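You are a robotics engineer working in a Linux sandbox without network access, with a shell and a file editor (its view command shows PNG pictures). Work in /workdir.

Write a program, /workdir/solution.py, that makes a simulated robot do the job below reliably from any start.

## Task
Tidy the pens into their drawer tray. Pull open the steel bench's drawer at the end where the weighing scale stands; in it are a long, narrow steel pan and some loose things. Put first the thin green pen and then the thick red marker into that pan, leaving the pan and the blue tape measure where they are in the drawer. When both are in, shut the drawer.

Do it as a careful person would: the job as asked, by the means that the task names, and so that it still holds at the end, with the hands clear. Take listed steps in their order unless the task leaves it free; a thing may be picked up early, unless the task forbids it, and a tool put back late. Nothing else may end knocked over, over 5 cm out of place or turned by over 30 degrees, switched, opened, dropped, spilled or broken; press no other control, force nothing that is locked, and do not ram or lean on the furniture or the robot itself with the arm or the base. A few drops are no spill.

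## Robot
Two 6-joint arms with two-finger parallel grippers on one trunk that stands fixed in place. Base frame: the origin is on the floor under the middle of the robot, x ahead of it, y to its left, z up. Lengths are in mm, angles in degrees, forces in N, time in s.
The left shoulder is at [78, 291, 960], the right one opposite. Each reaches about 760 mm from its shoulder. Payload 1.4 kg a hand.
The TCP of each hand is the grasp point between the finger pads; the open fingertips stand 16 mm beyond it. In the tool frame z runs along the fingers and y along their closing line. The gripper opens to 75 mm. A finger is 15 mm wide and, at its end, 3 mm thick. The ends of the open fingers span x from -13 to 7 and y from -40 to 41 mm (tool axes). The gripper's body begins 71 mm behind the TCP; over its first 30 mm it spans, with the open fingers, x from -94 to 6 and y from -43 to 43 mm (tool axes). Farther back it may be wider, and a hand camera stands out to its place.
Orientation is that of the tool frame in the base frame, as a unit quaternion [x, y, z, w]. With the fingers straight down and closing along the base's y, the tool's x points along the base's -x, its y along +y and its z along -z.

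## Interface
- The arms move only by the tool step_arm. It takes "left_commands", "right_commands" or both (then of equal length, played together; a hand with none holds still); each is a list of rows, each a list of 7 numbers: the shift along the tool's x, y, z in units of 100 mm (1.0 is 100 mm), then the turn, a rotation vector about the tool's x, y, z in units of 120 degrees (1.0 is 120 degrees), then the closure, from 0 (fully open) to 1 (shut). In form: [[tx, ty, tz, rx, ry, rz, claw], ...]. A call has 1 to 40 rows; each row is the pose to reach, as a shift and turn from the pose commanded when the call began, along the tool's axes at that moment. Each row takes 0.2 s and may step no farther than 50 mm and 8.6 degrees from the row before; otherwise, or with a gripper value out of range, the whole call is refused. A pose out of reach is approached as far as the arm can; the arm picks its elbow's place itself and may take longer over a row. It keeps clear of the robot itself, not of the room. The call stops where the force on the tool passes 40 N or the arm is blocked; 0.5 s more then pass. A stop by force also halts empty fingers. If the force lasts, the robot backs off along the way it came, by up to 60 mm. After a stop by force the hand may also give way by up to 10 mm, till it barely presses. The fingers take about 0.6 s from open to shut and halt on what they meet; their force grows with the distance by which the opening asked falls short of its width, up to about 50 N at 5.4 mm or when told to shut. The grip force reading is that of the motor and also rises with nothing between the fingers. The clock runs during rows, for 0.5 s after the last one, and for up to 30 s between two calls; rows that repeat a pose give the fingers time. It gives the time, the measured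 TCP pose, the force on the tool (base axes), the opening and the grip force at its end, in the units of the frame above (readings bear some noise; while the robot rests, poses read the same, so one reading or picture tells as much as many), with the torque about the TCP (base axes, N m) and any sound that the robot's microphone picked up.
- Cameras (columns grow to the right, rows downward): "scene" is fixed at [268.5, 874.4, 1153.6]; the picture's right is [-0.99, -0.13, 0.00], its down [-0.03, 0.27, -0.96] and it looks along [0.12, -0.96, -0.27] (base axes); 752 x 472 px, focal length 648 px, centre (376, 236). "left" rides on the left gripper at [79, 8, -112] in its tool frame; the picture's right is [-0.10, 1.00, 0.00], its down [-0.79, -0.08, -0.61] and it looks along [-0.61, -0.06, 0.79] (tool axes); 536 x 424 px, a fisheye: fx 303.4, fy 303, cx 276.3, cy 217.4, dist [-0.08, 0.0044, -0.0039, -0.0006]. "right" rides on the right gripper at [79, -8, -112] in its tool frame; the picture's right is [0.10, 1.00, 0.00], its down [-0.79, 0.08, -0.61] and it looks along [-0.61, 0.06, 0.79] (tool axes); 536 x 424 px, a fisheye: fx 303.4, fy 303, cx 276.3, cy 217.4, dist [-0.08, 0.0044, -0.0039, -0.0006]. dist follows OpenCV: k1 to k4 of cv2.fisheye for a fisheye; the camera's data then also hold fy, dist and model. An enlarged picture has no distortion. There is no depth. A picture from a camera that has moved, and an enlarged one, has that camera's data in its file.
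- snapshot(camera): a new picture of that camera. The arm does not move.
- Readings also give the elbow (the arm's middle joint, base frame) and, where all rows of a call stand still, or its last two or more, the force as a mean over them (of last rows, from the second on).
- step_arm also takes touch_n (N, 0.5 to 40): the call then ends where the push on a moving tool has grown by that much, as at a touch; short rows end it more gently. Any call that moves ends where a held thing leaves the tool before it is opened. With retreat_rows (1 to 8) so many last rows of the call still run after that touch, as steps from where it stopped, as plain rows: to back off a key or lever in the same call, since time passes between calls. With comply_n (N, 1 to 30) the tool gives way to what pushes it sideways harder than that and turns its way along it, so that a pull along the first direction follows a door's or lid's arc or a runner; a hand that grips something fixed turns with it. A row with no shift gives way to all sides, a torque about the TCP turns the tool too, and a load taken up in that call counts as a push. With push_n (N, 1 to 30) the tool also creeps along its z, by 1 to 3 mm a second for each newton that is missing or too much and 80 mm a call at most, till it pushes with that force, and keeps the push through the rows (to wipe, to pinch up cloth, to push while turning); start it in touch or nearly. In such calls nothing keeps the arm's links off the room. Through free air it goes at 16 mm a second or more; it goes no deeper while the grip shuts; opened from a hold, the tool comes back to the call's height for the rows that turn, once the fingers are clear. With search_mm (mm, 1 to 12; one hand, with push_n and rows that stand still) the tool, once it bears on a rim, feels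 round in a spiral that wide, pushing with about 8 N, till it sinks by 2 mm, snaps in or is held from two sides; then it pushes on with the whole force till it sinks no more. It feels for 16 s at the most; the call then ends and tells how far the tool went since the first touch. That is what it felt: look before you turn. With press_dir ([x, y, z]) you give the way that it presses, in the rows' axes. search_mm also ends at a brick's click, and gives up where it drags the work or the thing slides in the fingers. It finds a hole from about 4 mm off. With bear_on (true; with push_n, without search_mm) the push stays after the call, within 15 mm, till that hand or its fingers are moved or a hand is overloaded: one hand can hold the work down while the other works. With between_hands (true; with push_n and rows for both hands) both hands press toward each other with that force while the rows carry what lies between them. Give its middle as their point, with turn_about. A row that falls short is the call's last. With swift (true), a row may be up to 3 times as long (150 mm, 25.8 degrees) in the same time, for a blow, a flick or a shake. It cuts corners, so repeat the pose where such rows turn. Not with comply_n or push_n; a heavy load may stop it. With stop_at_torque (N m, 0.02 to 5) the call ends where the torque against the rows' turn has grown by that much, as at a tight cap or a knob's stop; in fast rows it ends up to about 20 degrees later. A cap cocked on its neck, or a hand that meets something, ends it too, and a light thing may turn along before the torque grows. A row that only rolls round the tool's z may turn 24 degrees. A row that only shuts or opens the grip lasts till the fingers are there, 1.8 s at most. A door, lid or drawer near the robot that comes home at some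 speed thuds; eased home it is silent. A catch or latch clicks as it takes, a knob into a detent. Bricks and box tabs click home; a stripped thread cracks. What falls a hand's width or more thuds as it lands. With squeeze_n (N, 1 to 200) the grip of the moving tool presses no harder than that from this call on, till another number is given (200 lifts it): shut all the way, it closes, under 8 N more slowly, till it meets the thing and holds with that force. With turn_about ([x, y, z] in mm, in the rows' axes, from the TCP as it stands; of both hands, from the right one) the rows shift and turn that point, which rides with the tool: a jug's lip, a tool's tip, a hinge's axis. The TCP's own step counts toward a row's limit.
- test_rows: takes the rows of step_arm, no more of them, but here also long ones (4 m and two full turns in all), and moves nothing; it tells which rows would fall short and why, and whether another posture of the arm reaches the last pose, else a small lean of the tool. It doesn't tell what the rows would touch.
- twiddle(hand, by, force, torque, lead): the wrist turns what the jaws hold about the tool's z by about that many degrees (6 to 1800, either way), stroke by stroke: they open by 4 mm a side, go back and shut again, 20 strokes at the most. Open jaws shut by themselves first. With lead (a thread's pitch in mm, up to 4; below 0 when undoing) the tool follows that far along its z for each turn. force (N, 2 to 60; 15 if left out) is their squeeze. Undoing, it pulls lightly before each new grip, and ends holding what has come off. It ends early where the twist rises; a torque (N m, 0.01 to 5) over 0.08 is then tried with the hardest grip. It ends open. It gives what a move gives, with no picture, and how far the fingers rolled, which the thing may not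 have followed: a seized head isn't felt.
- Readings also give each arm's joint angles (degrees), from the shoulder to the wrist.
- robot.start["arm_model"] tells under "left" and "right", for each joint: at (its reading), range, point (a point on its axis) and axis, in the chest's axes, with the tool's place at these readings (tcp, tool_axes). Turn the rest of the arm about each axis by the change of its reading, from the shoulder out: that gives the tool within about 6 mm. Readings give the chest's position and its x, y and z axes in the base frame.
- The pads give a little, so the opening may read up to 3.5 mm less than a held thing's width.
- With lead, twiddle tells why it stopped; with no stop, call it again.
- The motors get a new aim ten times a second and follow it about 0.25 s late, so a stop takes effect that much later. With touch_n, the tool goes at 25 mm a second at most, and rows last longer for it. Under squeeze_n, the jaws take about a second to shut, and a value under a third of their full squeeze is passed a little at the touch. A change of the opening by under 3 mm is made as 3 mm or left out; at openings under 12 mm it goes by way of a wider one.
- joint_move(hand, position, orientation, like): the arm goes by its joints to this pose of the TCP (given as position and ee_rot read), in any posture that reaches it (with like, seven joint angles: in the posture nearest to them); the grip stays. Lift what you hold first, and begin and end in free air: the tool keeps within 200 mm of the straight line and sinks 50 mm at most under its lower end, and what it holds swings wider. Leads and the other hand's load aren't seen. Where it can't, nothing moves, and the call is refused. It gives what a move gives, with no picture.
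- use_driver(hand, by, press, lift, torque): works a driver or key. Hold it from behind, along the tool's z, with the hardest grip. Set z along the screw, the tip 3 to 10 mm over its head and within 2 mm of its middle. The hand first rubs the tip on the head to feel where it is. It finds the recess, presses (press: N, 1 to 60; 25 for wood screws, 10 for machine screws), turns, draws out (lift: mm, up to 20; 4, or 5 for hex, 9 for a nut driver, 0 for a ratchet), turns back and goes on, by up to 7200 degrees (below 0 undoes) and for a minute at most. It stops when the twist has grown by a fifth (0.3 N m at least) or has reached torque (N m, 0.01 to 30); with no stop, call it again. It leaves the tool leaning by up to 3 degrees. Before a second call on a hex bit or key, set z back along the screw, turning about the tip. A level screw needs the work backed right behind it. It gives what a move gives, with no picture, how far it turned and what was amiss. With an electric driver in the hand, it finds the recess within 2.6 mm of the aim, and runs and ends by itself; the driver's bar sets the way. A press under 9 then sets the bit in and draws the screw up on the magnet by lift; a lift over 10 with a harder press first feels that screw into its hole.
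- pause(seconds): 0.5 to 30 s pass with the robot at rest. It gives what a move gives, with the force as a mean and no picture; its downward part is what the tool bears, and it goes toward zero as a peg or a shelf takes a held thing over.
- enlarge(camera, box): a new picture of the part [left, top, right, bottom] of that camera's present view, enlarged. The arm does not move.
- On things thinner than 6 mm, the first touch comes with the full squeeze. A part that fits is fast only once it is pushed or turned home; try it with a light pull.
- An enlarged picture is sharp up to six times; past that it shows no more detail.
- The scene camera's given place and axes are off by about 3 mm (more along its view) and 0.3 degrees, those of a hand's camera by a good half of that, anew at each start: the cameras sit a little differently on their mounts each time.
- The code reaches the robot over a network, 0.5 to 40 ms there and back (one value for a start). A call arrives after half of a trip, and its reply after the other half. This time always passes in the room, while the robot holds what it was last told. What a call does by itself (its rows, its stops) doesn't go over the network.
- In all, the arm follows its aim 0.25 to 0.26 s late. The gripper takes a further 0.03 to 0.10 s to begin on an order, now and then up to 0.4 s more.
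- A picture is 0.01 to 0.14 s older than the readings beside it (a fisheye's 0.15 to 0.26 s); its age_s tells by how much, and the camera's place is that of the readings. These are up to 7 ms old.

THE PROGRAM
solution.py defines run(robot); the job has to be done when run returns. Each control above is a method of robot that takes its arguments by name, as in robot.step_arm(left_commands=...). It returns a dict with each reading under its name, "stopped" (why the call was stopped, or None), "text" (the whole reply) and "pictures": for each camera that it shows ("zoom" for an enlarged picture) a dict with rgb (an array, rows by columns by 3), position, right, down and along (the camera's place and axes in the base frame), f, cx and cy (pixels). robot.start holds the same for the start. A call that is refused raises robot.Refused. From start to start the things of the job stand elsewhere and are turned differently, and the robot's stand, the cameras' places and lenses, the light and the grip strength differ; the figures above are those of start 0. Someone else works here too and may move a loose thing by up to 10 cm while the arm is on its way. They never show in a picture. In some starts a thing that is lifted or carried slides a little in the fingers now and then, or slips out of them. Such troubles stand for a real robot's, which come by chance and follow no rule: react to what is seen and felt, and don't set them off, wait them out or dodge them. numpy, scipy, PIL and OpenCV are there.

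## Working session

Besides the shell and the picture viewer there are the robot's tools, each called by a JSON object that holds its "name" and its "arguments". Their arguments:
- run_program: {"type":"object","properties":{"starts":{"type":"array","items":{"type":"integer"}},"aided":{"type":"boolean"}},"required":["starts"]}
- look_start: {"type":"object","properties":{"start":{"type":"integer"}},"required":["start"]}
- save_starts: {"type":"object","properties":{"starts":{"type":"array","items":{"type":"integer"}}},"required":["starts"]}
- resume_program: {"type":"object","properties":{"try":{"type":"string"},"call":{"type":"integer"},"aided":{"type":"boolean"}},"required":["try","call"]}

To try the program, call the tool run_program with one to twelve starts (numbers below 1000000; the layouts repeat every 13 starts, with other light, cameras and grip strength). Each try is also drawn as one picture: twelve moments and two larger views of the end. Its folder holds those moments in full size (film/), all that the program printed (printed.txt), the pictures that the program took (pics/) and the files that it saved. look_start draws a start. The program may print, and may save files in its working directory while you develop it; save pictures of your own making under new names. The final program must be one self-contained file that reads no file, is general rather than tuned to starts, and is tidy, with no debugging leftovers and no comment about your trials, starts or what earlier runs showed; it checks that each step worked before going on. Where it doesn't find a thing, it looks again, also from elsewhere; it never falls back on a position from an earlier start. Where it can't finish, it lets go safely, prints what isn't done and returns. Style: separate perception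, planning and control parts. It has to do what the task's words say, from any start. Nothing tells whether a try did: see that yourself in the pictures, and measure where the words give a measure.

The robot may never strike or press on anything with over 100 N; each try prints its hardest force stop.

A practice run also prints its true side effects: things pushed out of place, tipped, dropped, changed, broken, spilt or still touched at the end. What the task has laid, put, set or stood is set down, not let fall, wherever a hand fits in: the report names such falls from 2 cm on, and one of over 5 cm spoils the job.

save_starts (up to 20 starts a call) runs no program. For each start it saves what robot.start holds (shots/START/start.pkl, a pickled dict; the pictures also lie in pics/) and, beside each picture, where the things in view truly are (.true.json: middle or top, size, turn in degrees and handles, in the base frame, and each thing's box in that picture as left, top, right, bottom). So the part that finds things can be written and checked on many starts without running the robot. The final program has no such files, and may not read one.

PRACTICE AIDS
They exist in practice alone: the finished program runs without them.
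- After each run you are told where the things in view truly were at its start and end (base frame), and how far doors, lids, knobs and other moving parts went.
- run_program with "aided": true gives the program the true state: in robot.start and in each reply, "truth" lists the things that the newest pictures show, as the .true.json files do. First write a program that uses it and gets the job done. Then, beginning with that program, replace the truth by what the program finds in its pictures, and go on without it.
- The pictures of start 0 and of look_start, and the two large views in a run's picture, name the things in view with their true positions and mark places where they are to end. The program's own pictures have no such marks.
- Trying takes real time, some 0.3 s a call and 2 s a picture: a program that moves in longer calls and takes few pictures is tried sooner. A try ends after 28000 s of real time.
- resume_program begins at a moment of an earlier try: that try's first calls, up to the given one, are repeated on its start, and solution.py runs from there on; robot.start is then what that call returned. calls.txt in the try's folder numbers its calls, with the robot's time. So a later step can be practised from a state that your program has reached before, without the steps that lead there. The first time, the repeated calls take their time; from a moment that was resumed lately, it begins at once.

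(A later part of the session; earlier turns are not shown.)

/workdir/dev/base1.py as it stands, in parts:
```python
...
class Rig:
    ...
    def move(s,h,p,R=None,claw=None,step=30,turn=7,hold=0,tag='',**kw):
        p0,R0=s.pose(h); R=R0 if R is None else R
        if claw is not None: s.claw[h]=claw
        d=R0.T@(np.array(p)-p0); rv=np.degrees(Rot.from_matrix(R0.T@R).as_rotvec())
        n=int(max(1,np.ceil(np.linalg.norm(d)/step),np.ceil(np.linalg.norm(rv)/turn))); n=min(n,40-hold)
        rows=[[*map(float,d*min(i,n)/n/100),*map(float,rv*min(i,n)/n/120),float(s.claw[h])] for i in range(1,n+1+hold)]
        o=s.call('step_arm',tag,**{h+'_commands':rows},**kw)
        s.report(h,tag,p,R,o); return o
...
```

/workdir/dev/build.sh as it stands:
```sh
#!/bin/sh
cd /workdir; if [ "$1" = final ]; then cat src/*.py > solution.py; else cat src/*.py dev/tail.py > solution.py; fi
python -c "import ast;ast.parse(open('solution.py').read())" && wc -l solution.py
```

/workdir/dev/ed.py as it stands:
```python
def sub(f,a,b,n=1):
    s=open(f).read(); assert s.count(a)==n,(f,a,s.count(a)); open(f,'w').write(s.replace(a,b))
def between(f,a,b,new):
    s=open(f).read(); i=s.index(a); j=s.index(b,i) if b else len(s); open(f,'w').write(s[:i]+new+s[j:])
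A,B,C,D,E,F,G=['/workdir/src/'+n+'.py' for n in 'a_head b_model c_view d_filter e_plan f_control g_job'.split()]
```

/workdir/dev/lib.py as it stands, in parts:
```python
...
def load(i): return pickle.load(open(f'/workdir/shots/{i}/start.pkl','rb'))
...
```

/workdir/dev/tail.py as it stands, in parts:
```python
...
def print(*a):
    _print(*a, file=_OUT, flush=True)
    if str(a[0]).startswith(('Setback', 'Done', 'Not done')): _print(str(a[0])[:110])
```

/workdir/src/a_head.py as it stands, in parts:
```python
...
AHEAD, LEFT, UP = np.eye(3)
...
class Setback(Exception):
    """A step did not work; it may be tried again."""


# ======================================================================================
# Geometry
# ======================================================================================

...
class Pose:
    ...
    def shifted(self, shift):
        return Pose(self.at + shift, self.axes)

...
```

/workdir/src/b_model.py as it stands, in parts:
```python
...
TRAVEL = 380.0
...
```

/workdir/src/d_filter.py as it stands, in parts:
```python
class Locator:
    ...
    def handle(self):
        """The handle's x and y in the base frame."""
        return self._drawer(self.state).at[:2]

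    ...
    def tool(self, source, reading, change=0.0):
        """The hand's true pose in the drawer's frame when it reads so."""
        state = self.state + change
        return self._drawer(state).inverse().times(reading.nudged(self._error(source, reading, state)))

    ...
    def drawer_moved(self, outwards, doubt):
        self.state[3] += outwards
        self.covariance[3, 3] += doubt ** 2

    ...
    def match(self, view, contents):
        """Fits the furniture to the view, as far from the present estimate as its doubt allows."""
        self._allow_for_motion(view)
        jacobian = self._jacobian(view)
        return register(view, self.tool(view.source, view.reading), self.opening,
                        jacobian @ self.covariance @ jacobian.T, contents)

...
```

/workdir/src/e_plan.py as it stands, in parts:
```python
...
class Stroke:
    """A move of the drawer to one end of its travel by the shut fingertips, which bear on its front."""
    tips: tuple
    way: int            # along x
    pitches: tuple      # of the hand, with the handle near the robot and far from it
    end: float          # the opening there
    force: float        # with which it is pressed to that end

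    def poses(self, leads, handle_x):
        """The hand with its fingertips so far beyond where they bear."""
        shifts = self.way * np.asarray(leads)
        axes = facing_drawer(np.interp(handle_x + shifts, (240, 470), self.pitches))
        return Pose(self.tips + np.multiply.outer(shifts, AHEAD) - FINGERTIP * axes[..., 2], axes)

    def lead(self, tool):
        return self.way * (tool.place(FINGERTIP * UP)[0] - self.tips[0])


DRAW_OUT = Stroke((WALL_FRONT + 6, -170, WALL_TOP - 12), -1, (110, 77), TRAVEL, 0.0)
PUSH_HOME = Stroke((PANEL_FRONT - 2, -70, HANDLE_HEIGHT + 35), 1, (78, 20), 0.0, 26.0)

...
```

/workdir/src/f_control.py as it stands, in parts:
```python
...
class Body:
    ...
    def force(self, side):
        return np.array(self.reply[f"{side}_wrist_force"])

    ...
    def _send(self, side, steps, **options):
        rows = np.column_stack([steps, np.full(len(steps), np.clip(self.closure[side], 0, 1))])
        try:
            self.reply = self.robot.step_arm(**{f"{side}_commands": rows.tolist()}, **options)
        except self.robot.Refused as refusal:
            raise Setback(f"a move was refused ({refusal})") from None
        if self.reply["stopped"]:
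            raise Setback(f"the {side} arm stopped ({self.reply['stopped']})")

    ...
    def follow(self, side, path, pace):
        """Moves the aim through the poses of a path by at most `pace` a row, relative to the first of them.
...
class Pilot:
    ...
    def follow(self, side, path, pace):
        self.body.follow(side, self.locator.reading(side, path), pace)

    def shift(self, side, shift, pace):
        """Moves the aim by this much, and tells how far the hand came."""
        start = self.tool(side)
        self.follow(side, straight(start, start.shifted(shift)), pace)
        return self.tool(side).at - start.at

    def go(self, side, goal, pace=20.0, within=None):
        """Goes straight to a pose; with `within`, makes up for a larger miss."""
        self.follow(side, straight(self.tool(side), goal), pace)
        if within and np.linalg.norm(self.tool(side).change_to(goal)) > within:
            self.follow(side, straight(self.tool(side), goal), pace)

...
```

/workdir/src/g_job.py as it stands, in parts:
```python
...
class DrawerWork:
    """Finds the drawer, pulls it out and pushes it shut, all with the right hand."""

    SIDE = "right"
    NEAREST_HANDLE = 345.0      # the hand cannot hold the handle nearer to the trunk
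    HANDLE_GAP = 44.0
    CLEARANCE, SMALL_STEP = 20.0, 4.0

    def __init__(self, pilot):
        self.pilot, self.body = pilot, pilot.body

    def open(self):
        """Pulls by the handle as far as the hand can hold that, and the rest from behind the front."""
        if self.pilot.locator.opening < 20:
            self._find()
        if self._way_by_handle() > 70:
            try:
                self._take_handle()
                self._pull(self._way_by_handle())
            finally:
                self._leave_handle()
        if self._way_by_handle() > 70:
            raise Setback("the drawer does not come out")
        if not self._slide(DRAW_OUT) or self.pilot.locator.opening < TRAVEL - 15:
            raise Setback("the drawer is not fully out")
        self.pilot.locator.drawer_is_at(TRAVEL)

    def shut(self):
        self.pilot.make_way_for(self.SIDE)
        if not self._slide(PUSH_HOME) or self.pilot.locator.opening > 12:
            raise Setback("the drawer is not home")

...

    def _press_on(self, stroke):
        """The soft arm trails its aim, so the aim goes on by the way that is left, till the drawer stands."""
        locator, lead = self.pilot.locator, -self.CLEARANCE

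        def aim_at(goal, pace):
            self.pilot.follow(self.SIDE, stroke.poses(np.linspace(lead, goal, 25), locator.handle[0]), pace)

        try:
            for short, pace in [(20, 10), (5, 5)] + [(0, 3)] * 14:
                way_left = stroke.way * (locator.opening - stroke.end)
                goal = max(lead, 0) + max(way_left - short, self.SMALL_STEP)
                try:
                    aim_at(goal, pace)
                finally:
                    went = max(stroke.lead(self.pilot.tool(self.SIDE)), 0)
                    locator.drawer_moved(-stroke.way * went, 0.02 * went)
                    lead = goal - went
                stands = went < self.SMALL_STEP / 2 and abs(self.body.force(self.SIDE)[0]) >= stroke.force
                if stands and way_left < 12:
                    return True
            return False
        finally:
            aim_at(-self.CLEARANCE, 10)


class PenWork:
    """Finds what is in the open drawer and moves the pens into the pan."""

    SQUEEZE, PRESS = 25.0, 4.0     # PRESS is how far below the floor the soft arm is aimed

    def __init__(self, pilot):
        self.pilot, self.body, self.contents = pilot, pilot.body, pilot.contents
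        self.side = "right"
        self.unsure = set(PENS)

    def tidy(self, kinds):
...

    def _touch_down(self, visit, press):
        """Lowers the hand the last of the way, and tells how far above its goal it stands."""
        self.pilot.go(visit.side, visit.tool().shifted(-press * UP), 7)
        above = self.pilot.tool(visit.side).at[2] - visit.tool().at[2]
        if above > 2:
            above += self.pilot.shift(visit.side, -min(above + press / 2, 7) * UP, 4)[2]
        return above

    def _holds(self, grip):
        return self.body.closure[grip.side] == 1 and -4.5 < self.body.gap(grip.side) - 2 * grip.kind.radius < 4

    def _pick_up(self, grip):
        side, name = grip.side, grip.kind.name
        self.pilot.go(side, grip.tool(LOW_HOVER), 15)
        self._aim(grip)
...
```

```bash
cd /workdir && cp -r src /tmp/src_010 && python - <<'E'
exec(open('dev/ed.py').read())
sub(A,'''    """A step did not work; it may be tried again."""
''','''    """A step did not work; it may be tried again."""


class Stopped(Setback):
    """The robot broke off a move."""
''')
sub(F,'raise Setback(f"the {side} arm stopped','raise Stopped(f"the {side} arm stopped')
sub(E,'''    force: float        # with which it is pressed to that end
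''','''    force: float        # with which it is pressed to that end
    gentle: float       # how far before that end the small steps begin
''')
sub(E,"(110, 77), TRAVEL, 0.0)","(110, 77), TRAVEL, 0.0, 0.0)")
sub(E,"(78, 20), 0.0, 26.0)","(78, 20), 0.0, 25.0, 12.0)")
between(G,"    def _press_on(self, stroke):","\n\nclass PenWork",'''    def _press_on(self, stroke):
        """The soft arm trails its aim, so the aim goes on by the way that is left, till the drawer stands."""
        locator, lead, way_left = self.pilot.locator, -self.CLEARANCE, TRAVEL

        def aim_at(goal, pace):
            self.pilot.follow(self.SIDE, stroke.poses(np.linspace(lead, goal, 25), locator.handle[0]), pace)

        try:
            for short, pace in [(20, 10), (5, 5)] + [(0, 3)] * 16:
                way_left = stroke.way * (locator.opening - stroke.end)
                goal = max(lead, 0) + max(way_left - max(short, stroke.gentle), self.SMALL_STEP)
                try:
                    aim_at(goal, pace)
                finally:
                    went = max(stroke.lead(self.pilot.tool(self.SIDE)), 0)
                    locator.drawer_moved(-stroke.way * went, 0.02 * went)
                    lead = goal - went
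                stands = went < self.SMALL_STEP / 2 and abs(self.body.force(self.SIDE)[0]) >= stroke.force
                if stands and way_left < self.NEAR_END:
                    return True
            return False
        except Stopped:
            return way_left < self.NEAR_END
        finally:
            aim_at(-self.CLEARANCE, 10)
''')
sub(G,"CLEARANCE, SMALL_STEP = 20.0, 4.0","CLEARANCE, SMALL_STEP, NEAR_END = 20.0, 4.0, 13.0")
sub(G,"self.pilot.locator.opening < TRAVEL - 15","self.pilot.locator.opening < TRAVEL - self.NEAR_END")
sub(G,"self.pilot.locator.opening > 12","self.pilot.locator.opening > self.NEAR_END")
between(G,"    def _touch_down(self, visit, press):","    def _holds",'''    def _touch_down(self, visit, press):
        """Lowers the hand till it is down or goes no further, and tells how far above its goal it stands."""
        self.pilot.go(visit.side, visit.tool().shifted(-press * UP), 7)
        above = self.pilot.tool(visit.side).at[2] - visit.tool().at[2]
        for _ in range(3):
            if above < 0.5:
                break
            sunk = -self.pilot.shift(visit.side, -min(above + press / 2, 7) * UP, 4)[2]
            above -= sunk
            if sunk < 1:
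                break
        return above

''')
E
dev/build.sh
```

```text
1741 solution.py
```

{"name": "run_program", "arguments": {"starts": [27,28,29,30,31,32,33,34,35,36,37,38], "aided": true}}

```text
start 27: the program ran to its end; ended at 196 s after 95 calls; force stops 0; side effects: none; picture: runs/011_start27/film.png
truly, at the start (base frame, mm): tool drawer middle [816.0, -50.0, 771.0], slid to 0.0 (shut 0.0, open 380.0)
truly, at the end (base frame, mm): tool drawer middle [816.0, -50.0, 771.0], slid to -0.0 (shut 0.0, open 380.0); pen middle [854.0, -85.0, 744.0], turned -81.0 degrees; small steel pan middle [838.0, -111.0, 767.0], turned -72.0 degrees
truly, parts that move: tool drawer slides from 0 (shut) to 380 (open) mm: 0 at the start, 0 to 380 on the way, -0 at the end; bucket handle turns from 93 (shut) to -93 (open) degrees: 93 at the start, 93 to 93 on the way, 93 at the end
Done.

start 28: the program ran to its end; ended at 225 s after 111 calls; force stops 0; side effects: none; picture: runs/011_start28/film.png
truly, at the start (base frame, mm): tool drawer middle [866.0, -50.0, 771.0], slid to 0.0 (shut 0.0, open 380.0)
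truly, at the end (base frame, mm): tool drawer middle [866.0, -50.0, 771.0], slid to -0.0 (shut 0.0, open 380.0)
truly, parts that move: tool drawer slides from 0 (shut) to 380 (open) mm: 0 at the start, 0 to 380 on the way, -0 at the end; bucket handle turns from 93 (shut) to -93 (open) degrees: 93 at the start, 93 to 93 on the way, 93 at the end
Setback: the right arm stopped (stopped in row 8 (right hand): the held thing left the tool; the commanded pos
Done.

start 29: the program ran to its end; ended at 189 s after 95 calls; force stops 0; side effects: none; picture: runs/011_start29/film.png
truly, at the start (base frame, mm): tool drawer middle [816.0, -50.0, 771.0], slid to 0.0 (shut 0.0, open 380.0)
truly, at the end (base frame, mm): tool drawer middle [816.0, -50.0, 771.0], slid to -0.0 (shut 0.0, open 380.0)
truly, parts that move: tool drawer slides from 0 (shut) to 380 (open) mm: 0 at the start, 0 to 380 on the way, -0 at the end; bucket handle turns from 93 (shut) to -93 (open) degrees: 93 at the start, 93 to 93 on the way, 93 at the end
Done.

start 30: the program ran to its end; ended at 246 s after 119 calls; force stops 0; side effects: none; picture: runs/011_start30/film.png
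truly, at the start (base frame, mm): tool drawer middle [866.0, -50.0, 771.0], slid to 0.0 (shut 0.0, open 380.0)
truly, at the end (base frame, mm): tool drawer middle [866.0, -50.0, 771.0], slid to -0.0 (shut 0.0, open 380.0); pen middle [864.0, -151.0, 743.0], turned 88.0 degrees; small steel pan middle [840.0, -157.0, 767.0], turned -90.0 degrees; marker pen middle [813.0, -164.0, 747.0], turned -84.0 degrees
truly, parts that move: tool drawer slides from 0 (shut) to 380 (open) mm: 0 at the start, 0 to 380 on the way, -0 at the end; bucket handle turns from 93 (shut) to -93 (open) degrees: 93 at the start, 93 to 93 on the way, 93 at the end
Setback: the left arm stopped (stopped in row 6 (left hand): the held thing left the tool; the commanded pose 
Done.

start 31: the program ran to its end; ended at 199 s after 97 calls; force stops 0; side effects: none; picture: runs/011_start31/film.png
truly, at the start (base frame, mm): tool drawer middle [816.0, -100.0, 771.0], slid to 0.0 (shut 0.0, open 380.0)
truly, at the end (base frame, mm): tool drawer middle [816.0, -100.0, 771.0], slid to -0.0 (shut 0.0, open 380.0); pen middle [788.0, -179.0, 744.0], turned 88.0 degrees; small steel pan middle [770.0, -180.0, 767.0], turned -90.0 degrees; marker pen middle [748.0, -173.0, 748.0], turned 90.0 degrees
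truly, parts that move: tool drawer slides from 0 (shut) to 380 (open) mm: 0 at the start, 0 to 380 on the way, -0 at the end; bucket handle turns from 93 (shut) to -93 (open) degrees: 93 at the start, 93 to 93 on the way, 93 at the end
Done.

start 32: the program ran to its end; ended at 190 s after 95 calls; force stops 0; side effects: none; picture: runs/011_start32/film.png
truly, at the start (base frame, mm): tool drawer middle [816.0, -50.0, 771.0], slid to 0.0 (shut 0.0, open 380.0)
truly, at the end (base frame, mm): tool drawer middle [816.0, -50.0, 771.0], slid to -0.0 (shut 0.0, open 380.0)
truly, parts that move: tool drawer slides from 0 (shut) to 380 (open) mm: 0 at the start, 0 to 380 on the way, -0 at the end; bucket handle turns from 93 (shut) to -93 (open) degrees: 93 at the start, 93 to 93 on the way, 93 at the end
Done.

start 33: the program ran to its end; ended at 204 s after 97 calls; force stops 0; side effects: none; picture: runs/011_start33/film.png
truly, at the start (base frame, mm): tool drawer middle [866.0, -100.0, 771.0], slid to 0.0 (shut 0.0, open 380.0)
truly, at the end (base frame, mm): tool drawer middle [866.0, -100.0, 771.0], slid to -0.0 (shut 0.0, open 380.0); pen middle [902.0, -272.0, 745.0], turned -13.0 degrees; small steel pan middle [879.0, -255.0, 767.0], turned 179.0 degrees; marker pen middle [865.0, -229.0, 748.0], turned -3.0 degrees
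truly, parts that move: tool drawer slides from 0 (shut) to 380 (open) mm: 0 at the start, 0 to 380 on the way, -0 at the end; bucket handle turns from 93 (shut) to -93 (open) degrees: 93 at the start, 93 to 93 on the way, 93 at the end
Done.

start 34: the program ran to its end; ended at 195 s after 96 calls; force stops 0; side effects: none; picture: runs/011_start34/film.png
truly, at the start (base frame, mm): tool drawer middle [816.0, -50.0, 771.0], slid to 0.0 (shut 0.0, open 380.0)
truly, at the end (base frame, mm): tool drawer middle [816.0, -50.0, 771.0], slid to -0.0 (shut 0.0, open 380.0); pen middle [802.0, -142.0, 744.0], turned -94.0 degrees; small steel pan middle [790.0, -154.0, 767.0], turned -90.0 degrees
truly, parts that move: tool drawer slides from 0 (shut) to 380 (open) mm: 0 at the start, 0 to 380 on the way, -0 at the end; bucket handle turns from 93 (shut) to -93 (open) degrees: 93 at the start, 93 to 93 on the way, 93 at the end
Done.

start 35: the program ran to its end; ended at 184 s after 94 calls; force stops 0; side effects: none; picture: runs/011_start35/film.png
truly, at the start (base frame, mm): tool drawer middle [816.0, -50.0, 771.0], slid to 0.0 (shut 0.0, open 380.0)
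truly, at the end (base frame, mm): tool drawer middle [816.0, -50.0, 771.0], slid to -0.0 (shut 0.0, open 380.0)
truly, parts that move: tool drawer slides from 0 (shut) to 380 (open) mm: 0 at the start, 0 to 380 on the way, -0 at the end; bucket handle turns from 93 (shut) to -93 (open) degrees: 93 at the start, 93 to 93 on the way, 93 at the end
Done.

start 36: the program ran to its end; ended at 202 s after 101 calls; force stops 0; side effects: none; picture: runs/011_start36/film.png
truly, at the start (base frame, mm): tool drawer middle [866.0, -100.0, 771.0], slid to 0.0 (shut 0.0, open 380.0)
truly, at the end (base frame, mm): tool drawer middle [866.0, -100.0, 771.0], slid to -0.0 (shut 0.0, open 380.0)
truly, parts that move: tool drawer slides from 0 (shut) to 380 (open) mm: 0 at the start, 0 to 380 on the way, -0 at the end; bucket handle turns from 93 (shut) to -93 (open) degrees: 93 at the start, 93 to 93 on the way, 93 at the end
Done.

start 37: the program ran to its end; ended at 208 s after 100 calls; force stops 0; side effects: none; picture: runs/011_start37/film.png
truly, at the start (base frame, mm): tool drawer middle [866.0, -50.0, 771.0], slid to 0.0 (shut 0.0, open 380.0)
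truly, at the end (base frame, mm): tool drawer middle [866.0, -50.0, 771.0], slid to -0.0 (shut 0.0, open 380.0); pen middle [923.0, -124.0, 745.0], turned 111.0 degrees; small steel pan middle [915.0, -145.0, 767.0], turned -67.0 degrees; marker pen middle [887.0, -151.0, 747.0], turned -66.0 degrees
truly, parts that move: tool drawer slides from 0 (shut) to 380 (open) mm: 0 at the start, 0 to 380 on the way, -0 at the end; bucket handle turns from 93 (shut) to -93 (open) degrees: 93 at the start, 93 to 93 on the way, 93 at the end
Done.

start 38: the program ran to its end; ended at 232 s after 115 calls; force stops 0; side effects: none; picture: runs/011_start38/film.png
truly, at the start (base frame, mm): tool drawer middle [816.0, -50.0, 771.0], slid to 0.0 (shut 0.0, open 380.0)
truly, at the end (base frame, mm): tool drawer middle [816.0, -50.0, 771.0], slid to -0.0 (shut 0.0, open 380.0); pen middle [851.0, -149.0, 743.0], turned -62.0 degrees; small steel pan middle [836.0, -153.0, 767.0], turned 117.0 degrees; marker pen middle [811.0, -172.0, 747.0], turned -62.0 degrees
truly, parts that move: tool drawer slides from 0 (shut) to 380 (open) mm: 0 at the start, 0 to 380 on the way, -0 at the end; bucket handle turns from 93 (shut) to -93 (open) degrees: 93 at the start, 93 to 93 on the way, 93 at the end
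Setback: the left arm stopped (stopped in row 10 (left hand): the held thing left the tool; the commanded pose
Done.
```

```bash
cd /workdir && python dev/chk.py 011 | cut -c1-330
```

```text
011_start27 | pen [-20.  23.] z744 yaw-9 mar [  7. -26.] z747 yaw-7 | min share 0.61 Done.
      moved pen [(25, [274.0, 221.0, 740.0, -14.0]), (55, [219.0, -29.0, 775.0, -81.0]), (57, [227.0, -34.0, 748.0, -81.0])]
      moved marker pen [(37, [98.0, 171.0, 744.0, -86.0]), (74, [204.0, -70.0, 793.0, -79.0]), (75, [201.0, -73.0, 781.0, -79.0]), (76, [198.0, -74.0, 750.0, -79.0]), (78, [190.0, -76.0, 747.0, -79.0])]
011_start28 | pen [-5. 19.] z745 yaw-2 mar [  7. -15.] z747 yaw1 | min share 0.60 Done.
      moved pen [(25, [178.0, 166.0, 740.0, 139.0]), (49, [176.0, 151.0, 740.0, 133.0]), (69, [296.0, -83.0, 776.0, 94.0]), (71, [300.0, -75.0, 745.0, 94.0])]
      moved marker pen [(36, [75.0, 45.0, 744.0, -86.0]), (87, [267.0, -100.0, 777.0, -81.0]), (89, [268.0, -91.0, 752.0, -82.0])]
      Setback: the right arm stopped (stopped in row 8 (right hand): the held thing left the tool; the commanded pose is now the measured one)
011_start29 | pen [-3. 16.] z744 yaw0 mar [-14.  -9.] z748 yaw4 | min share 0.61 Done.
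      moved pen [(25, [221.0, 77.0, 740.0, 157.0]), (52, [246.0, -99.0, 787.0, 151.0]), (53, [241.0, -101.0, 773.0, 151.0]), (54, [243.0, -100.0, 745.0, 151.0])]
      moved marker pen [(33, [132.0, 188.0, 744.0, 169.0]), (71, [216.0, -119.0, 785.0, 154.0]), (73, [219.0, -116.0, 756.0, 155.0]), (75, [221.0, -117.0, 748.0, 155.0])]
011_start30 | pen [-6. 24.] z743 yaw-2 mar [  7. -27.] z747 yaw6 | min share 0.66 Done.
      moved pen [(25, [250.0, 194.0, 740.0, -160.0]), (50, [236.0, 199.0, 739.0, -160.0]), (71, [181.0, -91.0, 775.0, 89.0]), (73, [187.0, -100.0, 746.0, 88.0])]
      moved marker pen [(37, [111.0, 133.0, 744.0, 97.0]), (96, [149.0, -111.0, 782.0, -84.0]), (98, [144.0, -114.0, 751.0, -84.0]), (101, [137.0, -114.0, 747.0, -84.0])]
      Setback: the left arm stopped (stopped in row 6 (left hand): the held thing left the tool; the commanded pose is now the measured one)
         ! 57 None [('left hand out of reach, approached as far as the arm can', 'row 7 (row 7: joint 4 at its end (1 is at the shoulder); short by 5.0 mm a
011_start31 | pen [-1. 18.] z744 yaw-2 mar [ -7. -22.] z748 yaw0 | min share 0.64 Done.
      moved pen [(25, [273.0, 127.0, 740.0, -20.0]), (57, [165.0, -84.0, 781.0, 87.0]), (59, [162.0, -79.0, 745.0, 88.0])]
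      moved marker pen [(37, [116.0, 154.0, 744.0, 106.0]), (75, [135.0, -78.0, 787.0, 92.0]), (76, [130.0, -77.0, 778.0, 92.0]), (77, [127.0, -72.0, 751.0, 92.0])]
011_start32 | pen [  3. -20.] z745 yaw-2 mar [-16.  17.] z747 yaw-4 | min share 0.65 Done.
      moved pen [(25, [245.0, 133.0, 740.0, -52.0]), (55, [228.0, -145.0, 783.0, -179.0]), (56, [222.0, -149.0, 772.0, -180.0]), (57, [223.0, -149.0, 746.0, -180.0])]
      moved marker pen [(37, [94.0, 103.0, 744.0, -71.0]), (73, [206.0, -109.0, 782.0, -2.0]), (75, [202.0, -109.0, 753.0, -2.0])]
011_start33 | pen [-23.  17.] z745 yaw-12 mar [ 14. -26.] z748 yaw-2 | min share 0.65 Done.
      moved pen [(25, [257.0, 161.0, 740.0, -10.0]), (58, [229.0, -171.0, 788.0, -12.0]), (59, [223.0, -173.0, 776.0, -12.0]), (60, [227.0, -173.0, 749.0, -13.0])]
      moved marker pen [(37, [104.0, 148.0, 744.0, -75.0]), (75, [193.0, -132.0, 784.0, -3.0]), (76, [188.0, -132.0, 777.0, -3.0]), (77, [189.0, -133.0, 754.0, -3.0])]
         ! 43 None [('left hand out of reach, approached as far as the arm can', 'row 16 (row 16: joint 4 at its end (1 is at the shoulder); short by 18.0 m
011_start34 | pen [-12.  12.] z744 yaw-4 mar [ -9. -21.] z748 yaw5 | min share 0.62 Done.
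      moved pen [(25, [228.0, 161.0, 740.0, 70.0]), (54, [177.0, -95.0, 790.0, -94.0]), (55, [173.0, -92.0, 775.0, -94.0]), (56, [176.0, -92.0, 746.0, -94.0])]
      moved marker pen [(36, [116.0, 164.0, 744.0, 101.0]), (75, [152.0, -99.0, 792.0, 96.0]), (76, [146.0, -96.0, 783.0, 96.0]), (77, [143.0, -93.0, 756.0, 96.0]), (78, [143.0, -95.0, 748.0, 95.0])]
011_start35 | pen [ -3. -15.] z744 yaw0 mar [-10.  25.] z748 yaw2 | min share 0.66 Done.
      moved pen [(25, [256.0, 155.0, 740.0, 83.0]), (53, [242.0, -113.0, 785.0, 13.0]), (54, [237.0, -116.0, 773.0, 13.0]), (55, [239.0, -115.0, 746.0, 13.0])]
      moved marker pen [(38, [98.0, 138.0, 744.0, 111.0]), (70, [260.0, -150.0, 790.0, 15.0]), (71, [254.0, -151.0, 779.0, 15.0]), (72, [254.0, -152.0, 752.0, 15.0])]
011_start36 | pen [ 5. 22.] z743 yaw6 mar [  3. -22.] z748 yaw6 | min share 0.67 Done.
      moved pen [(25, [261.0, 104.0, 740.0, 164.0]), (56, [186.0, -105.0, 782.0, 96.0]), (57, [182.0, -108.0, 771.0, 95.0]), (58, [184.0, -107.0, 746.0, 96.0])]
      moved marker pen [(39, [127.0, 175.0, 744.0, -120.0]), (78, [154.0, -103.0, 788.0, 97.0]), (79, [149.0, -105.0, 778.0, 97.0]), (80, [150.0, -105.0, 750.0, 97.0]), (82, [142.0, -105.0, 748.0, 96.0])]
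011_start37 | pen [-16.  16.] z745 yaw-2 mar [ -5. -28.] z747 yaw1 | min share 0.68 Done.
      moved pen [(25, [256.0, 172.0, 740.0, -133.0]), (53, [263.0, 166.0, 741.0, -134.0]), (57, [249.0, -73.0, 786.0, 111.0]), (58, [245.0, -71.0, 773.0, 111.0]), (59, [248.0, -73.0, 747.0, 111.0])]
      moved marker pen [(35, [166.0, 152.0, 744.0, 83.0]), (77, [220.0, -95.0, 790.0, -71.0]), (78, [218.0, -98.0, 778.0, -71.0]), (79, [219.0, -98.0, 752.0, -70.0]), (81, [211.0, -101.0, 747.0, -66.0])]
011_start38 | pen [ -3. -15.] z743 yaw1 mar [-6. 31.] z747 yaw1 | min share 0.60 Done.
      moved pen [(25, [261.0, 159.0, 740.0, 54.0]), (51, [243.0, 141.0, 739.0, 51.0]), (70, [232.0, -96.0, 786.0, -63.0]), (71, [227.0, -99.0, 771.0, -63.0]), (72, [226.0, -98.0, 746.0, -64.0])]
      moved marker pen [(37, [139.0, 139.0, 744.0, 67.0]), (91, [197.0, -117.0, 788.0, -62.0]), (92, [192.0, -118.0, 776.0, -62.0]), (93, [196.0, -116.0, 749.0, -62.0]), (95, [185.0, -122.0, 747.0, -62.0])]
      Setback: the left arm stopped (stopped in row 10 (left hand): the held thing left the tool; the commanded pose is now the measured one)
```

View /workdir/runs/011_start30/film.png

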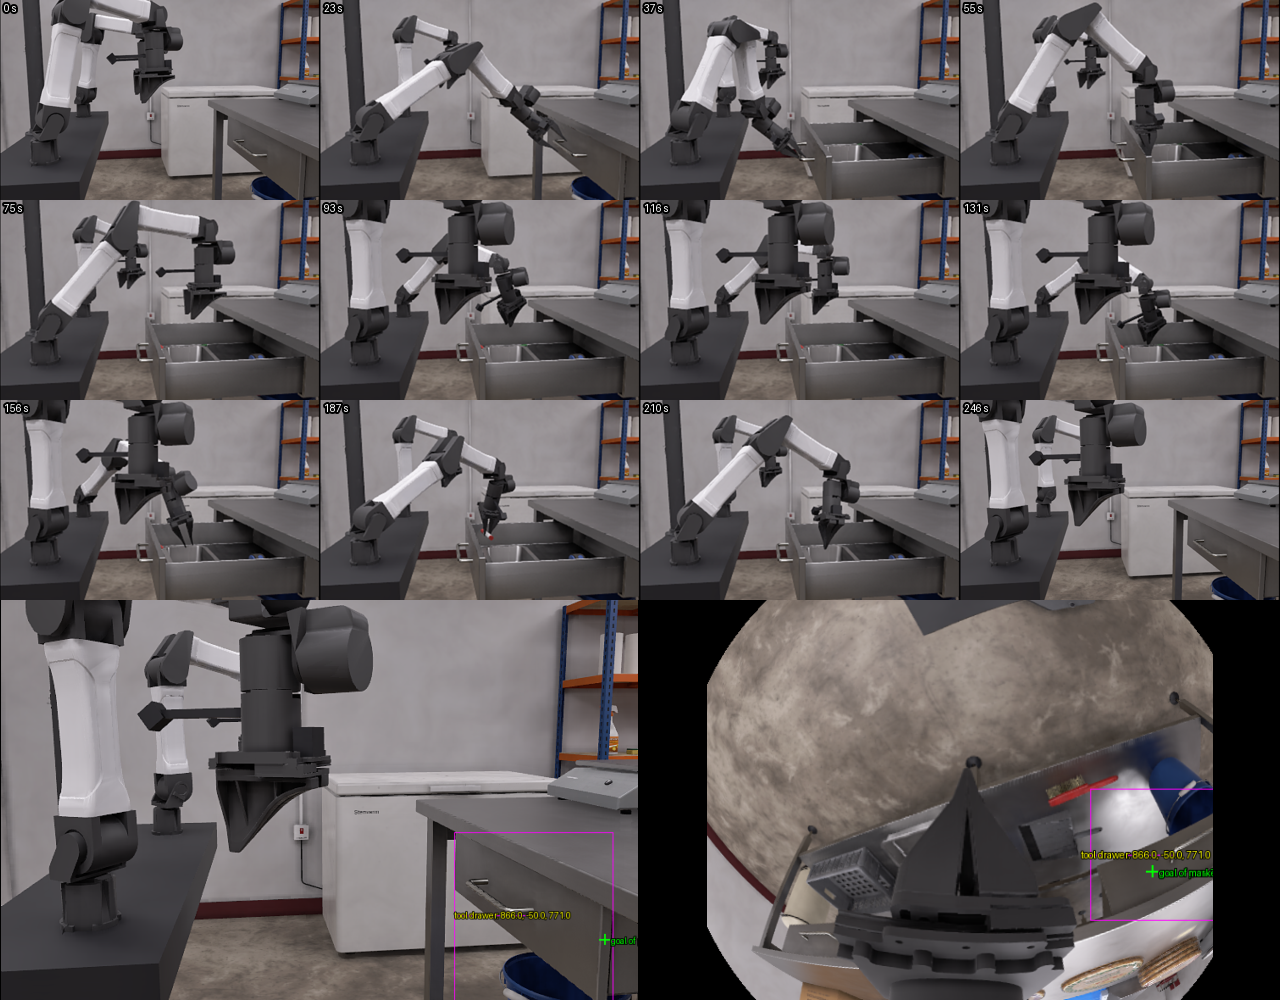

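```bash
cd /workdir && for s in 28 30 38; do echo == $s; grep -n -B9 -A7 "   ! .*held thing" runs/011_start$s/detail.txt | cut -c1-190; done; echo; grep -h "gap .* 0 -> [1-9]" runs/011_*/detail.txt runs/010_*/printed.txt | awk '{print $6,$8}' | sort -n | tr '\n' ';'
```

```text
== 28
47- 42 look right sc 25 0.79 0.00 op 380.4 (true 380.0) yaw -0.1 err [13.6  5.6 -6.1  5.   0.6  0.6  0.3 -0.  -2.1 -0.2 -0.  -0.1] at [175.1 124.5 845.5]
48-      green pen 0.97 seen 1.00 [177.2 165.7 138.3] true [178. 166. 139.]
49- 43   move right t 92 to [186.6 146.2 781.9] miss [ 1.2  0.9  0.2 -0.1 -0.1  0.6] F [-5.3 -5.6  0.5] gap 35.9
50- 44 look right sc 19 0.87 0.00 op 380.5 (true 380.0) yaw -0.1 err [13.5  5.7 -6.4  5.   0.5  0.6  0.   0.3 -3.4 -0.1 -0.  -0.2] at [187.5 147.5 780.6]
51-      green pen 0.96 seen 1.00 [176.8 167.3 138. ] true [178. 166. 139.]
52- 45   move right t 94 to [186.3 149.5 773.9] miss [ 2.5  3.8  2.3  0.7 -0.6  0.2] F [0.9 0.9 1.5] gap 35.9
53- 46   move right t 95 to [186.3 149.5 773.9] miss [-0.9  0.3 -3.2 -0.1  0.2  0.2] F [-1.2 -2.   0.5] gap 35.9
54- 47   move right t 97 to [186.5 153.9 749.9] miss [-0.6 -2.1  2.8 -0.3  0.5 -0.2] F [-1.9 -1.9  0.9] gap 35.9
55- 48   gap right 0 -> 11.1 force 24
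56:   ! 49 stopped in row 8 (right hand): the held thing left the tool; the commanded pose is now the measured one []
57- 50   gap right 36 -> 35.9 force 0
58- 51   move right t 104 to [185.5 132.8 848.9] miss [-1.6 -2.1 -8.3 -0.7  0.6 -0.2] F [-1.6 -0.2 -1.8] gap 35.9
59-Setback: the right arm stopped (stopped in row 8 (right hand): the held thing left the tool; the commanded pose is now the measured one)
60- 52   gap right 75 -> 75.0 force 0
61- 54   move right t 112 to [ 151. -130.  968.] miss [ 0.4  0.8 -0.4  0.8 -0.1  0.3] F [0.8 1.6 0.9] gap 75.0
62- 55 look right sc 76 0.79 0.39 op 380.6 (true 380.0) yaw -0.1 err [13.4  5.7 -6.7  4.9  0.5  0.6  0.5  0.4 -0.7  0.1 -0.2  0.2] at [ 152.1 -129.   970. ]
63-      pan 11 0.51 [280.7 -82.5  95.8] true [281. -82. -84.]
== 30
48- 43   move left t 93 to [205.5 164.2 848.9] miss [ 0.2 -0.1  5.6 -0.3 -0.2 -0.3] F [-1.  -0.2  1.2] gap 28.5
49- 44 look left sc 26 0.91 0.00 op 380.7 (true 380.0) yaw -0.3 err [-0.8 -0.7 -0.8 -2.1  1.3 -0.2 -0.1 -0.1 -0.1  0.1 -0.2  0. ] at [214.  162.  854.9]
50-      green pen 0.98 seen 1.00 [ 258.8  195.  -160.4] true [ 250.  194. -160.]
51- 45   move left t 96 to [224.8 178.6 781.9] miss [ 1.7  0.1  3.4  0.4 -1.1  0.5] F [-0.9  0.   1.1] gap 28.5
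52- 46 look left sc 16 0.85 0.00 op 380.5 (true 380.0) yaw -0.2 err [-0.1 -1.7 -1.1 -1.7  1.4 -0.3 -0.1 -0.6 -0.7  0.2  0.1  0. ] at [226.1 177.3 784.4]
53-      green pen 0.98 seen 1.00 [ 258.1  195.5 -159.9] true [ 250.  194. -160.]
54- 47   move left t 98 to [225.5 180.  773.9] miss [ 0.3  0.7  0.6 -0.   0.3 -0. ] F [-1.2  0.2  0.4] gap 28.5
55- 48   move left t 100 to [228.8 182.6 749.9] miss [-0.1 -1.5  1.6 -0.1  0.1  0.1] F [-2.7  0.2  3.2] gap 28.1
56- 49   gap left 0 -> 8.9 force 33
57:   ! 50 stopped in row 6 (left hand): the held thing left the tool; the commanded pose is now the measured one []
58- 51   gap left 29 -> 28.9 force 0
59- 52   move left t 107 to [213.2 170.  848.9] miss [-2.4  0.6 -8.4  0.3  1.3 -0.3] F [ 2.4 -0.4 -0.9] gap 28.9
60-Setback: the left arm stopped (stopped in row 6 (left hand): the held thing left the tool; the commanded pose is now the measured one)
61- 53   gap left 75 -> 74.7 force 0
62- 54   move left t 110 to [151. 130. 903.] miss [ 1.3  1.4  7.9 -0.1 -1.   0.4] F [-6.4  2.4 -1.7] gap 74.7
63- 55 look left sc 76 0.83 0.00 op 381.4 (true 380.0) yaw -0.2 err [-2.1 -1.  -0.4 -1.5  1.4 -0.5 -1.5  0.7  0.6  0.3 -0.1 -0.2] at [148.  133.8 913. ]
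64-      pan 20 0.65 [ 163.8 -107.    90. ] true [ 164. -107.  -90.]
== 38
48- 44 look left sc 24 0.73 0.00 op 380.1 (true 380.0) yaw -0.0 err [-2.3 -1.2 -2.2 -0.4 -0.3 -0.1 -0.4 -0.2 -0.4 -0.  -0.1 -0. ] at [224.7 121.9 847.8]
49-      green pen 0.95 seen 1.00 [258.8 161.5  54.5] true [261. 159.  54.]
50- 45   move left t 94 to [240.9 140.3 781.4] miss [ 2.4 -3.2  2.4 -0.5 -0.5  0.3] F [-1.5  0.   1.5] gap 29.4
51- 46 look left sc 15 0.80 0.00 op 379.9 (true 380.0) yaw 0.0 err [-1.8 -2.4 -2.2 -0.2 -0.1 -0.2 -0.2 -0.5 -0.5  0.  -0.   0. ] at [243.9 135.3 783.6]
52-      green pen 0.94 seen 1.00 [258.8 161.8  53.5] true [261. 159.  54.]
53- 47   move left t 95 to [242.5 142.6 773.4] miss [ 1.5  0.2  0.7  0.2 -0.2 -0.1] F [ 0.1 -0.1  1.8] gap 29.4
54- 48   move left t 96 to [242.5 142.6 773.4] miss [ 0.1  0.5 -0.9  0.1 -0.  -0.2] F [ 3.5 -2.8  0.5] gap 29.4
55- 49   move left t 98 to [246.9 146.9 749.4] miss [-2.1 -0.8  0.8  0.1 -0.  -0.1] F [-1.  -0.3  3.5] gap 29.4
56- 50   gap left 0 -> 10.9 force 24
57:   ! 51 stopped in row 10 (left hand): the held thing left the tool; the commanded pose is now the measured one []
58- 52   gap left 29 -> 29.1 force 0
59- 53   move left t 105 to [225.9 126.2 848.4] miss [-3.8  1.4 -8.5  0.6  1.3  0. ] F [ 2.7 -1.8 -1.8] gap 29.1
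60-Setback: the left arm stopped (stopped in row 10 (left hand): the held thing left the tool; the commanded pose is now the measured one)
61- 54   gap left 75 -> 74.6 force 0
62- 55   move left t 109 to [151. 130. 943.] miss [ 0.6 -1.7 -0.8  0.1 -0.7  0.4] F [ 1.3  0.1 -0.9] gap 74.6
63- 56 look left sc 68 0.79 0.00 op 379.9 (true 380.0) yaw -0.0 err [-1.1 -1.8 -1.2 -0.4 -0.2  0.1  1.4  0.3  1.4 -0.1 -0.3  0. ] at [155.  129.5 945. ]
64-      pan 17 0.44 [ 209.7 -103.3  117.2] true [ 210. -103.  117.]

7.7 33;8.5 35;8.6 27;8.6 28;8.6 32;8.6 34;8.7 23;8.7 35;8.7 36;8.8 22;8.8 22;8.8 27;8.8 30;8.8 31;8.8 33;8.8 35;8.9 25;8.9 33;9.0 25;9.0 32;9.1 31;10.5 24;10.9 24;11.0 50;11.1 24;11.1 59;11.2 50;11.2 51;11.2 52;11.2 57;11.3 22;11.3 52;11.3 60;11.4 22;11.4 60;11.5 49;11.5 59;11.6 59;11.7 50;11.7 50;11.7 51;11.8 57;11.8 60;11.8 60;11.9 51;11.9 60;12.0 51;12.0 59;15.6 24;15.7 22;15.8 22;15.8 22;15.8 23;15.9 22;15.9 23;16.0 22;16.0 22;16.0 22;16.0 23;16.0 24;16.0 25;16.0 26;16.1 23;16.1 24;16.1 24;16.1 24;16.9 22;19.1 22;19.1 24;19.4 22;
```

```bash
cd /workdir && cat > dev/grips.py <<'E'
# true grips: where the fingers were relative to the pen when they shut, and how the pen moved on the way
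import sys,glob,pickle,re,numpy as np
np.set_printoptions(precision=1,suppress=True,linewidth=200)
for r in sorted(glob.glob('/workdir/runs/'+sys.argv[1]+'*'),key=lambda r:int(r.split('start')[1])):
    L=pickle.load(open(r+'/log.pkl','rb')); txt=open(r+'/detail.txt').read().split('\n')
    for j,l in enumerate(txt):
        m=re.match(r'\s*(\d+)\s+gap (\w+) 0 -> ([\d.]+)',l)
        if m and int(m[1])>30 and (float(m[3])>3 or 'move' in txt[j-1] and float(re.search(r'to \[(.*?)\]',txt[j-1])[1].split()[2])<770):
            i=int(m[1]); plan=[p for p in txt[:j] if 'plan' in p][-1]; name='pen' if 'green' in plan else 'marker pen'
            def at(k):
                for q in range(k,0,-1):
                    for t in L[q][1].get('truth') or []:
                        if t['name']==name: return np.array(t['centre']+[t['yaw']]),q
            a,b,c=at(i-4),at(i-1),at(i)
            gaps=[L[k][1].get(m[2]+'_finger_gap') for k in range(i,i+3)]
            print(r.split('_')[-1],name[:3],m[2][0],'gaps',gaps,'touch moved',b[0]-a[0],'shut moved',c[0]-b[0],plan[plan.index('along'):plan.index('marg')], 'SLIP' if 'held thing' in txt[j+1] else '')
E
python dev/grips.py 011
```

```text
start27 pen l gaps [9.0, 9.0, 9.0] touch moved [0. 0. 0. 0.] shut moved [-1. -2.  0.  0.] along 19 z [ 16.  32. -93.] gap 27  
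start27 mar r gaps [16.0, 16.0, 16.0] touch moved [0. 0. 0. 0.] shut moved [ 1. -2.  0. -1.] along 19 z [-37. -22. -90.] gap 36  
start28 pen r gaps [11.1, 0.0, 35.9] touch moved [0. 0. 0. 0.] shut moved [-1. -1.  0. -2.] along -16 z [ 19. -24. -95.] gap 36  SLIP
start28 pen r gaps [8.8, 8.8, 8.8] touch moved [0. 0. 0. 0.] shut moved [-3. -2.  1. -2.] along -17 z [ 19. -21. -96.] gap 34  
start28 mar r gaps [16.0, 16.0, 16.0] touch moved [0. 0. 0. 0.] shut moved [0. 0. 0. 0.] along 19 z [-35. -39. -85.] gap 23  
start29 pen r gaps [8.6, 8.6, 8.6] touch moved [0. 0. 0. 0.] shut moved [0. 0. 0. 1.] along 3 z [-18. -10. -98.] gap 33  
start29 mar r gaps [16.0, 16.0, 16.0] touch moved [0. 0. 0. 0.] shut moved [0. 1. 0. 0.] along -14 z [ 30. -46. -84.] gap 43  
start30 pen l gaps [8.9, 0.0, 28.9] touch moved [0. 0. 0. 0.] shut moved [ 3. -5.  0.  0.] along 32 z [-40. -13. -91.] gap 29  SLIP
start30 pen l gaps [8.9, 8.9, 8.9] touch moved [0. 0. 0. 0.] shut moved [ 1. -2.  0.  0.] along 29 z [-37. -20. -91.] gap 26  
start30 mar r gaps [15.9, 15.9, 15.9] touch moved [0. 0. 0. 0.] shut moved [4. 1. 0. 0.] along -22 z [ 37.  12. -92.] gap 32  
start31 pen r gaps [8.6, 8.6, 8.6] touch moved [0. 0. 0. 0.] shut moved [0. 1. 0. 0.] along -6 z [ 25.  15. -96.] gap 34  
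start31 mar r gaps [16.1, 15.9, 15.9] touch moved [0. 0. 0. 0.] shut moved [ 2.  1.  0. -1.] along -22 z [ 27.  26. -93.] gap 40  
start32 pen r gaps [8.7, 8.7, 8.7] touch moved [0. 0. 0. 0.] shut moved [3. 2. 1. 0.] along 9 z [-17.  27. -95.] gap 37  
start32 mar r gaps [19.4, 19.4, 19.4] touch moved [0. 0. 0. 0.] shut moved [2. 1. 0. 2.] along 16 z [-17. -21. -96.] gap 32  
start33 pen r gaps [8.6, 8.6, 8.6] touch moved [0. 0. 0. 0.] shut moved [1. 1. 0. 0.] along -6 z [ 42.  29. -86.] gap 33  
start33 mar r gaps [19.1, 19.1, 19.1] touch moved [0. 0. 0. 0.] shut moved [1. 0. 0. 1.] along 15 z [-11. -14. -98.] gap 36  
start34 pen l gaps [10.5, 10.5, 10.5] touch moved [0. 0. 0. 0.] shut moved [-1.  0.  0. -1.] along -19 z [ 33.   3. -94.] gap 40  
start34 mar r gaps [16.1, 16.1, 15.8] touch moved [0. 0. 0. 0.] shut moved [ 2.  1.  0. -1.] along -22 z [ 30.  13. -94.] gap 35  
start35 pen r gaps [11.4, 11.2, 11.2] touch moved [0. 0. 0. 0.] shut moved [ 2.  0.  0. -1.] along -20 z [ 37. -16. -91.] gap 39  
start35 mar r gaps [16.1, 15.9, 15.8] touch moved [0. 0. 0. 0.] shut moved [4. 2. 0. 0.] along -33 z [ 42.  23. -88.] gap 29  
start36 pen r gaps [9.0, 9.0, 9.0] touch moved [0. 0. 0. 0.] shut moved [0. 0. 0. 0.] along 12 z [-31. -15. -94.] gap 35  
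start36 mar r gaps [16.0, 16.0, 16.0] touch moved [0. 0. 0. 0.] shut moved [ 1.  0.  0. -1.] along 2 z [-39. -35. -85.] gap 47  
start37 pen l gaps [8.5, 8.5, 8.5] touch moved [0. 0. 0. 0.] shut moved [ 7. -6.  1. -1.] along 36 z [-42.   3. -91.] gap 29  
start37 mar r gaps [15.6, 15.6, 15.6] touch moved [0. 0. 0. 0.] shut moved [0. 0. 0. 1.] along -30 z [ 27. -29. -92.] gap 45  
start38 pen l gaps [10.9, 0.0, 29.1] touch moved [0. 0. 0. 0.] shut moved [ 0.  0.  0. -2.] along -19 z [ 36.  -5. -93.] gap 29  SLIP
start38 pen r gaps [8.8, 8.8, 8.8] touch moved [0. 0. 0. 0.] shut moved [0. 1. 0. 0.] along -19 z [ 36. -18. -92.] gap 35  
start38 mar r gaps [16.1, 16.1, 15.9] touch moved [0. 0. 0. 0.] shut moved [ 1. -1.  0. -1.] along -6 z [ 30.  19. -94.] gap 40  
```

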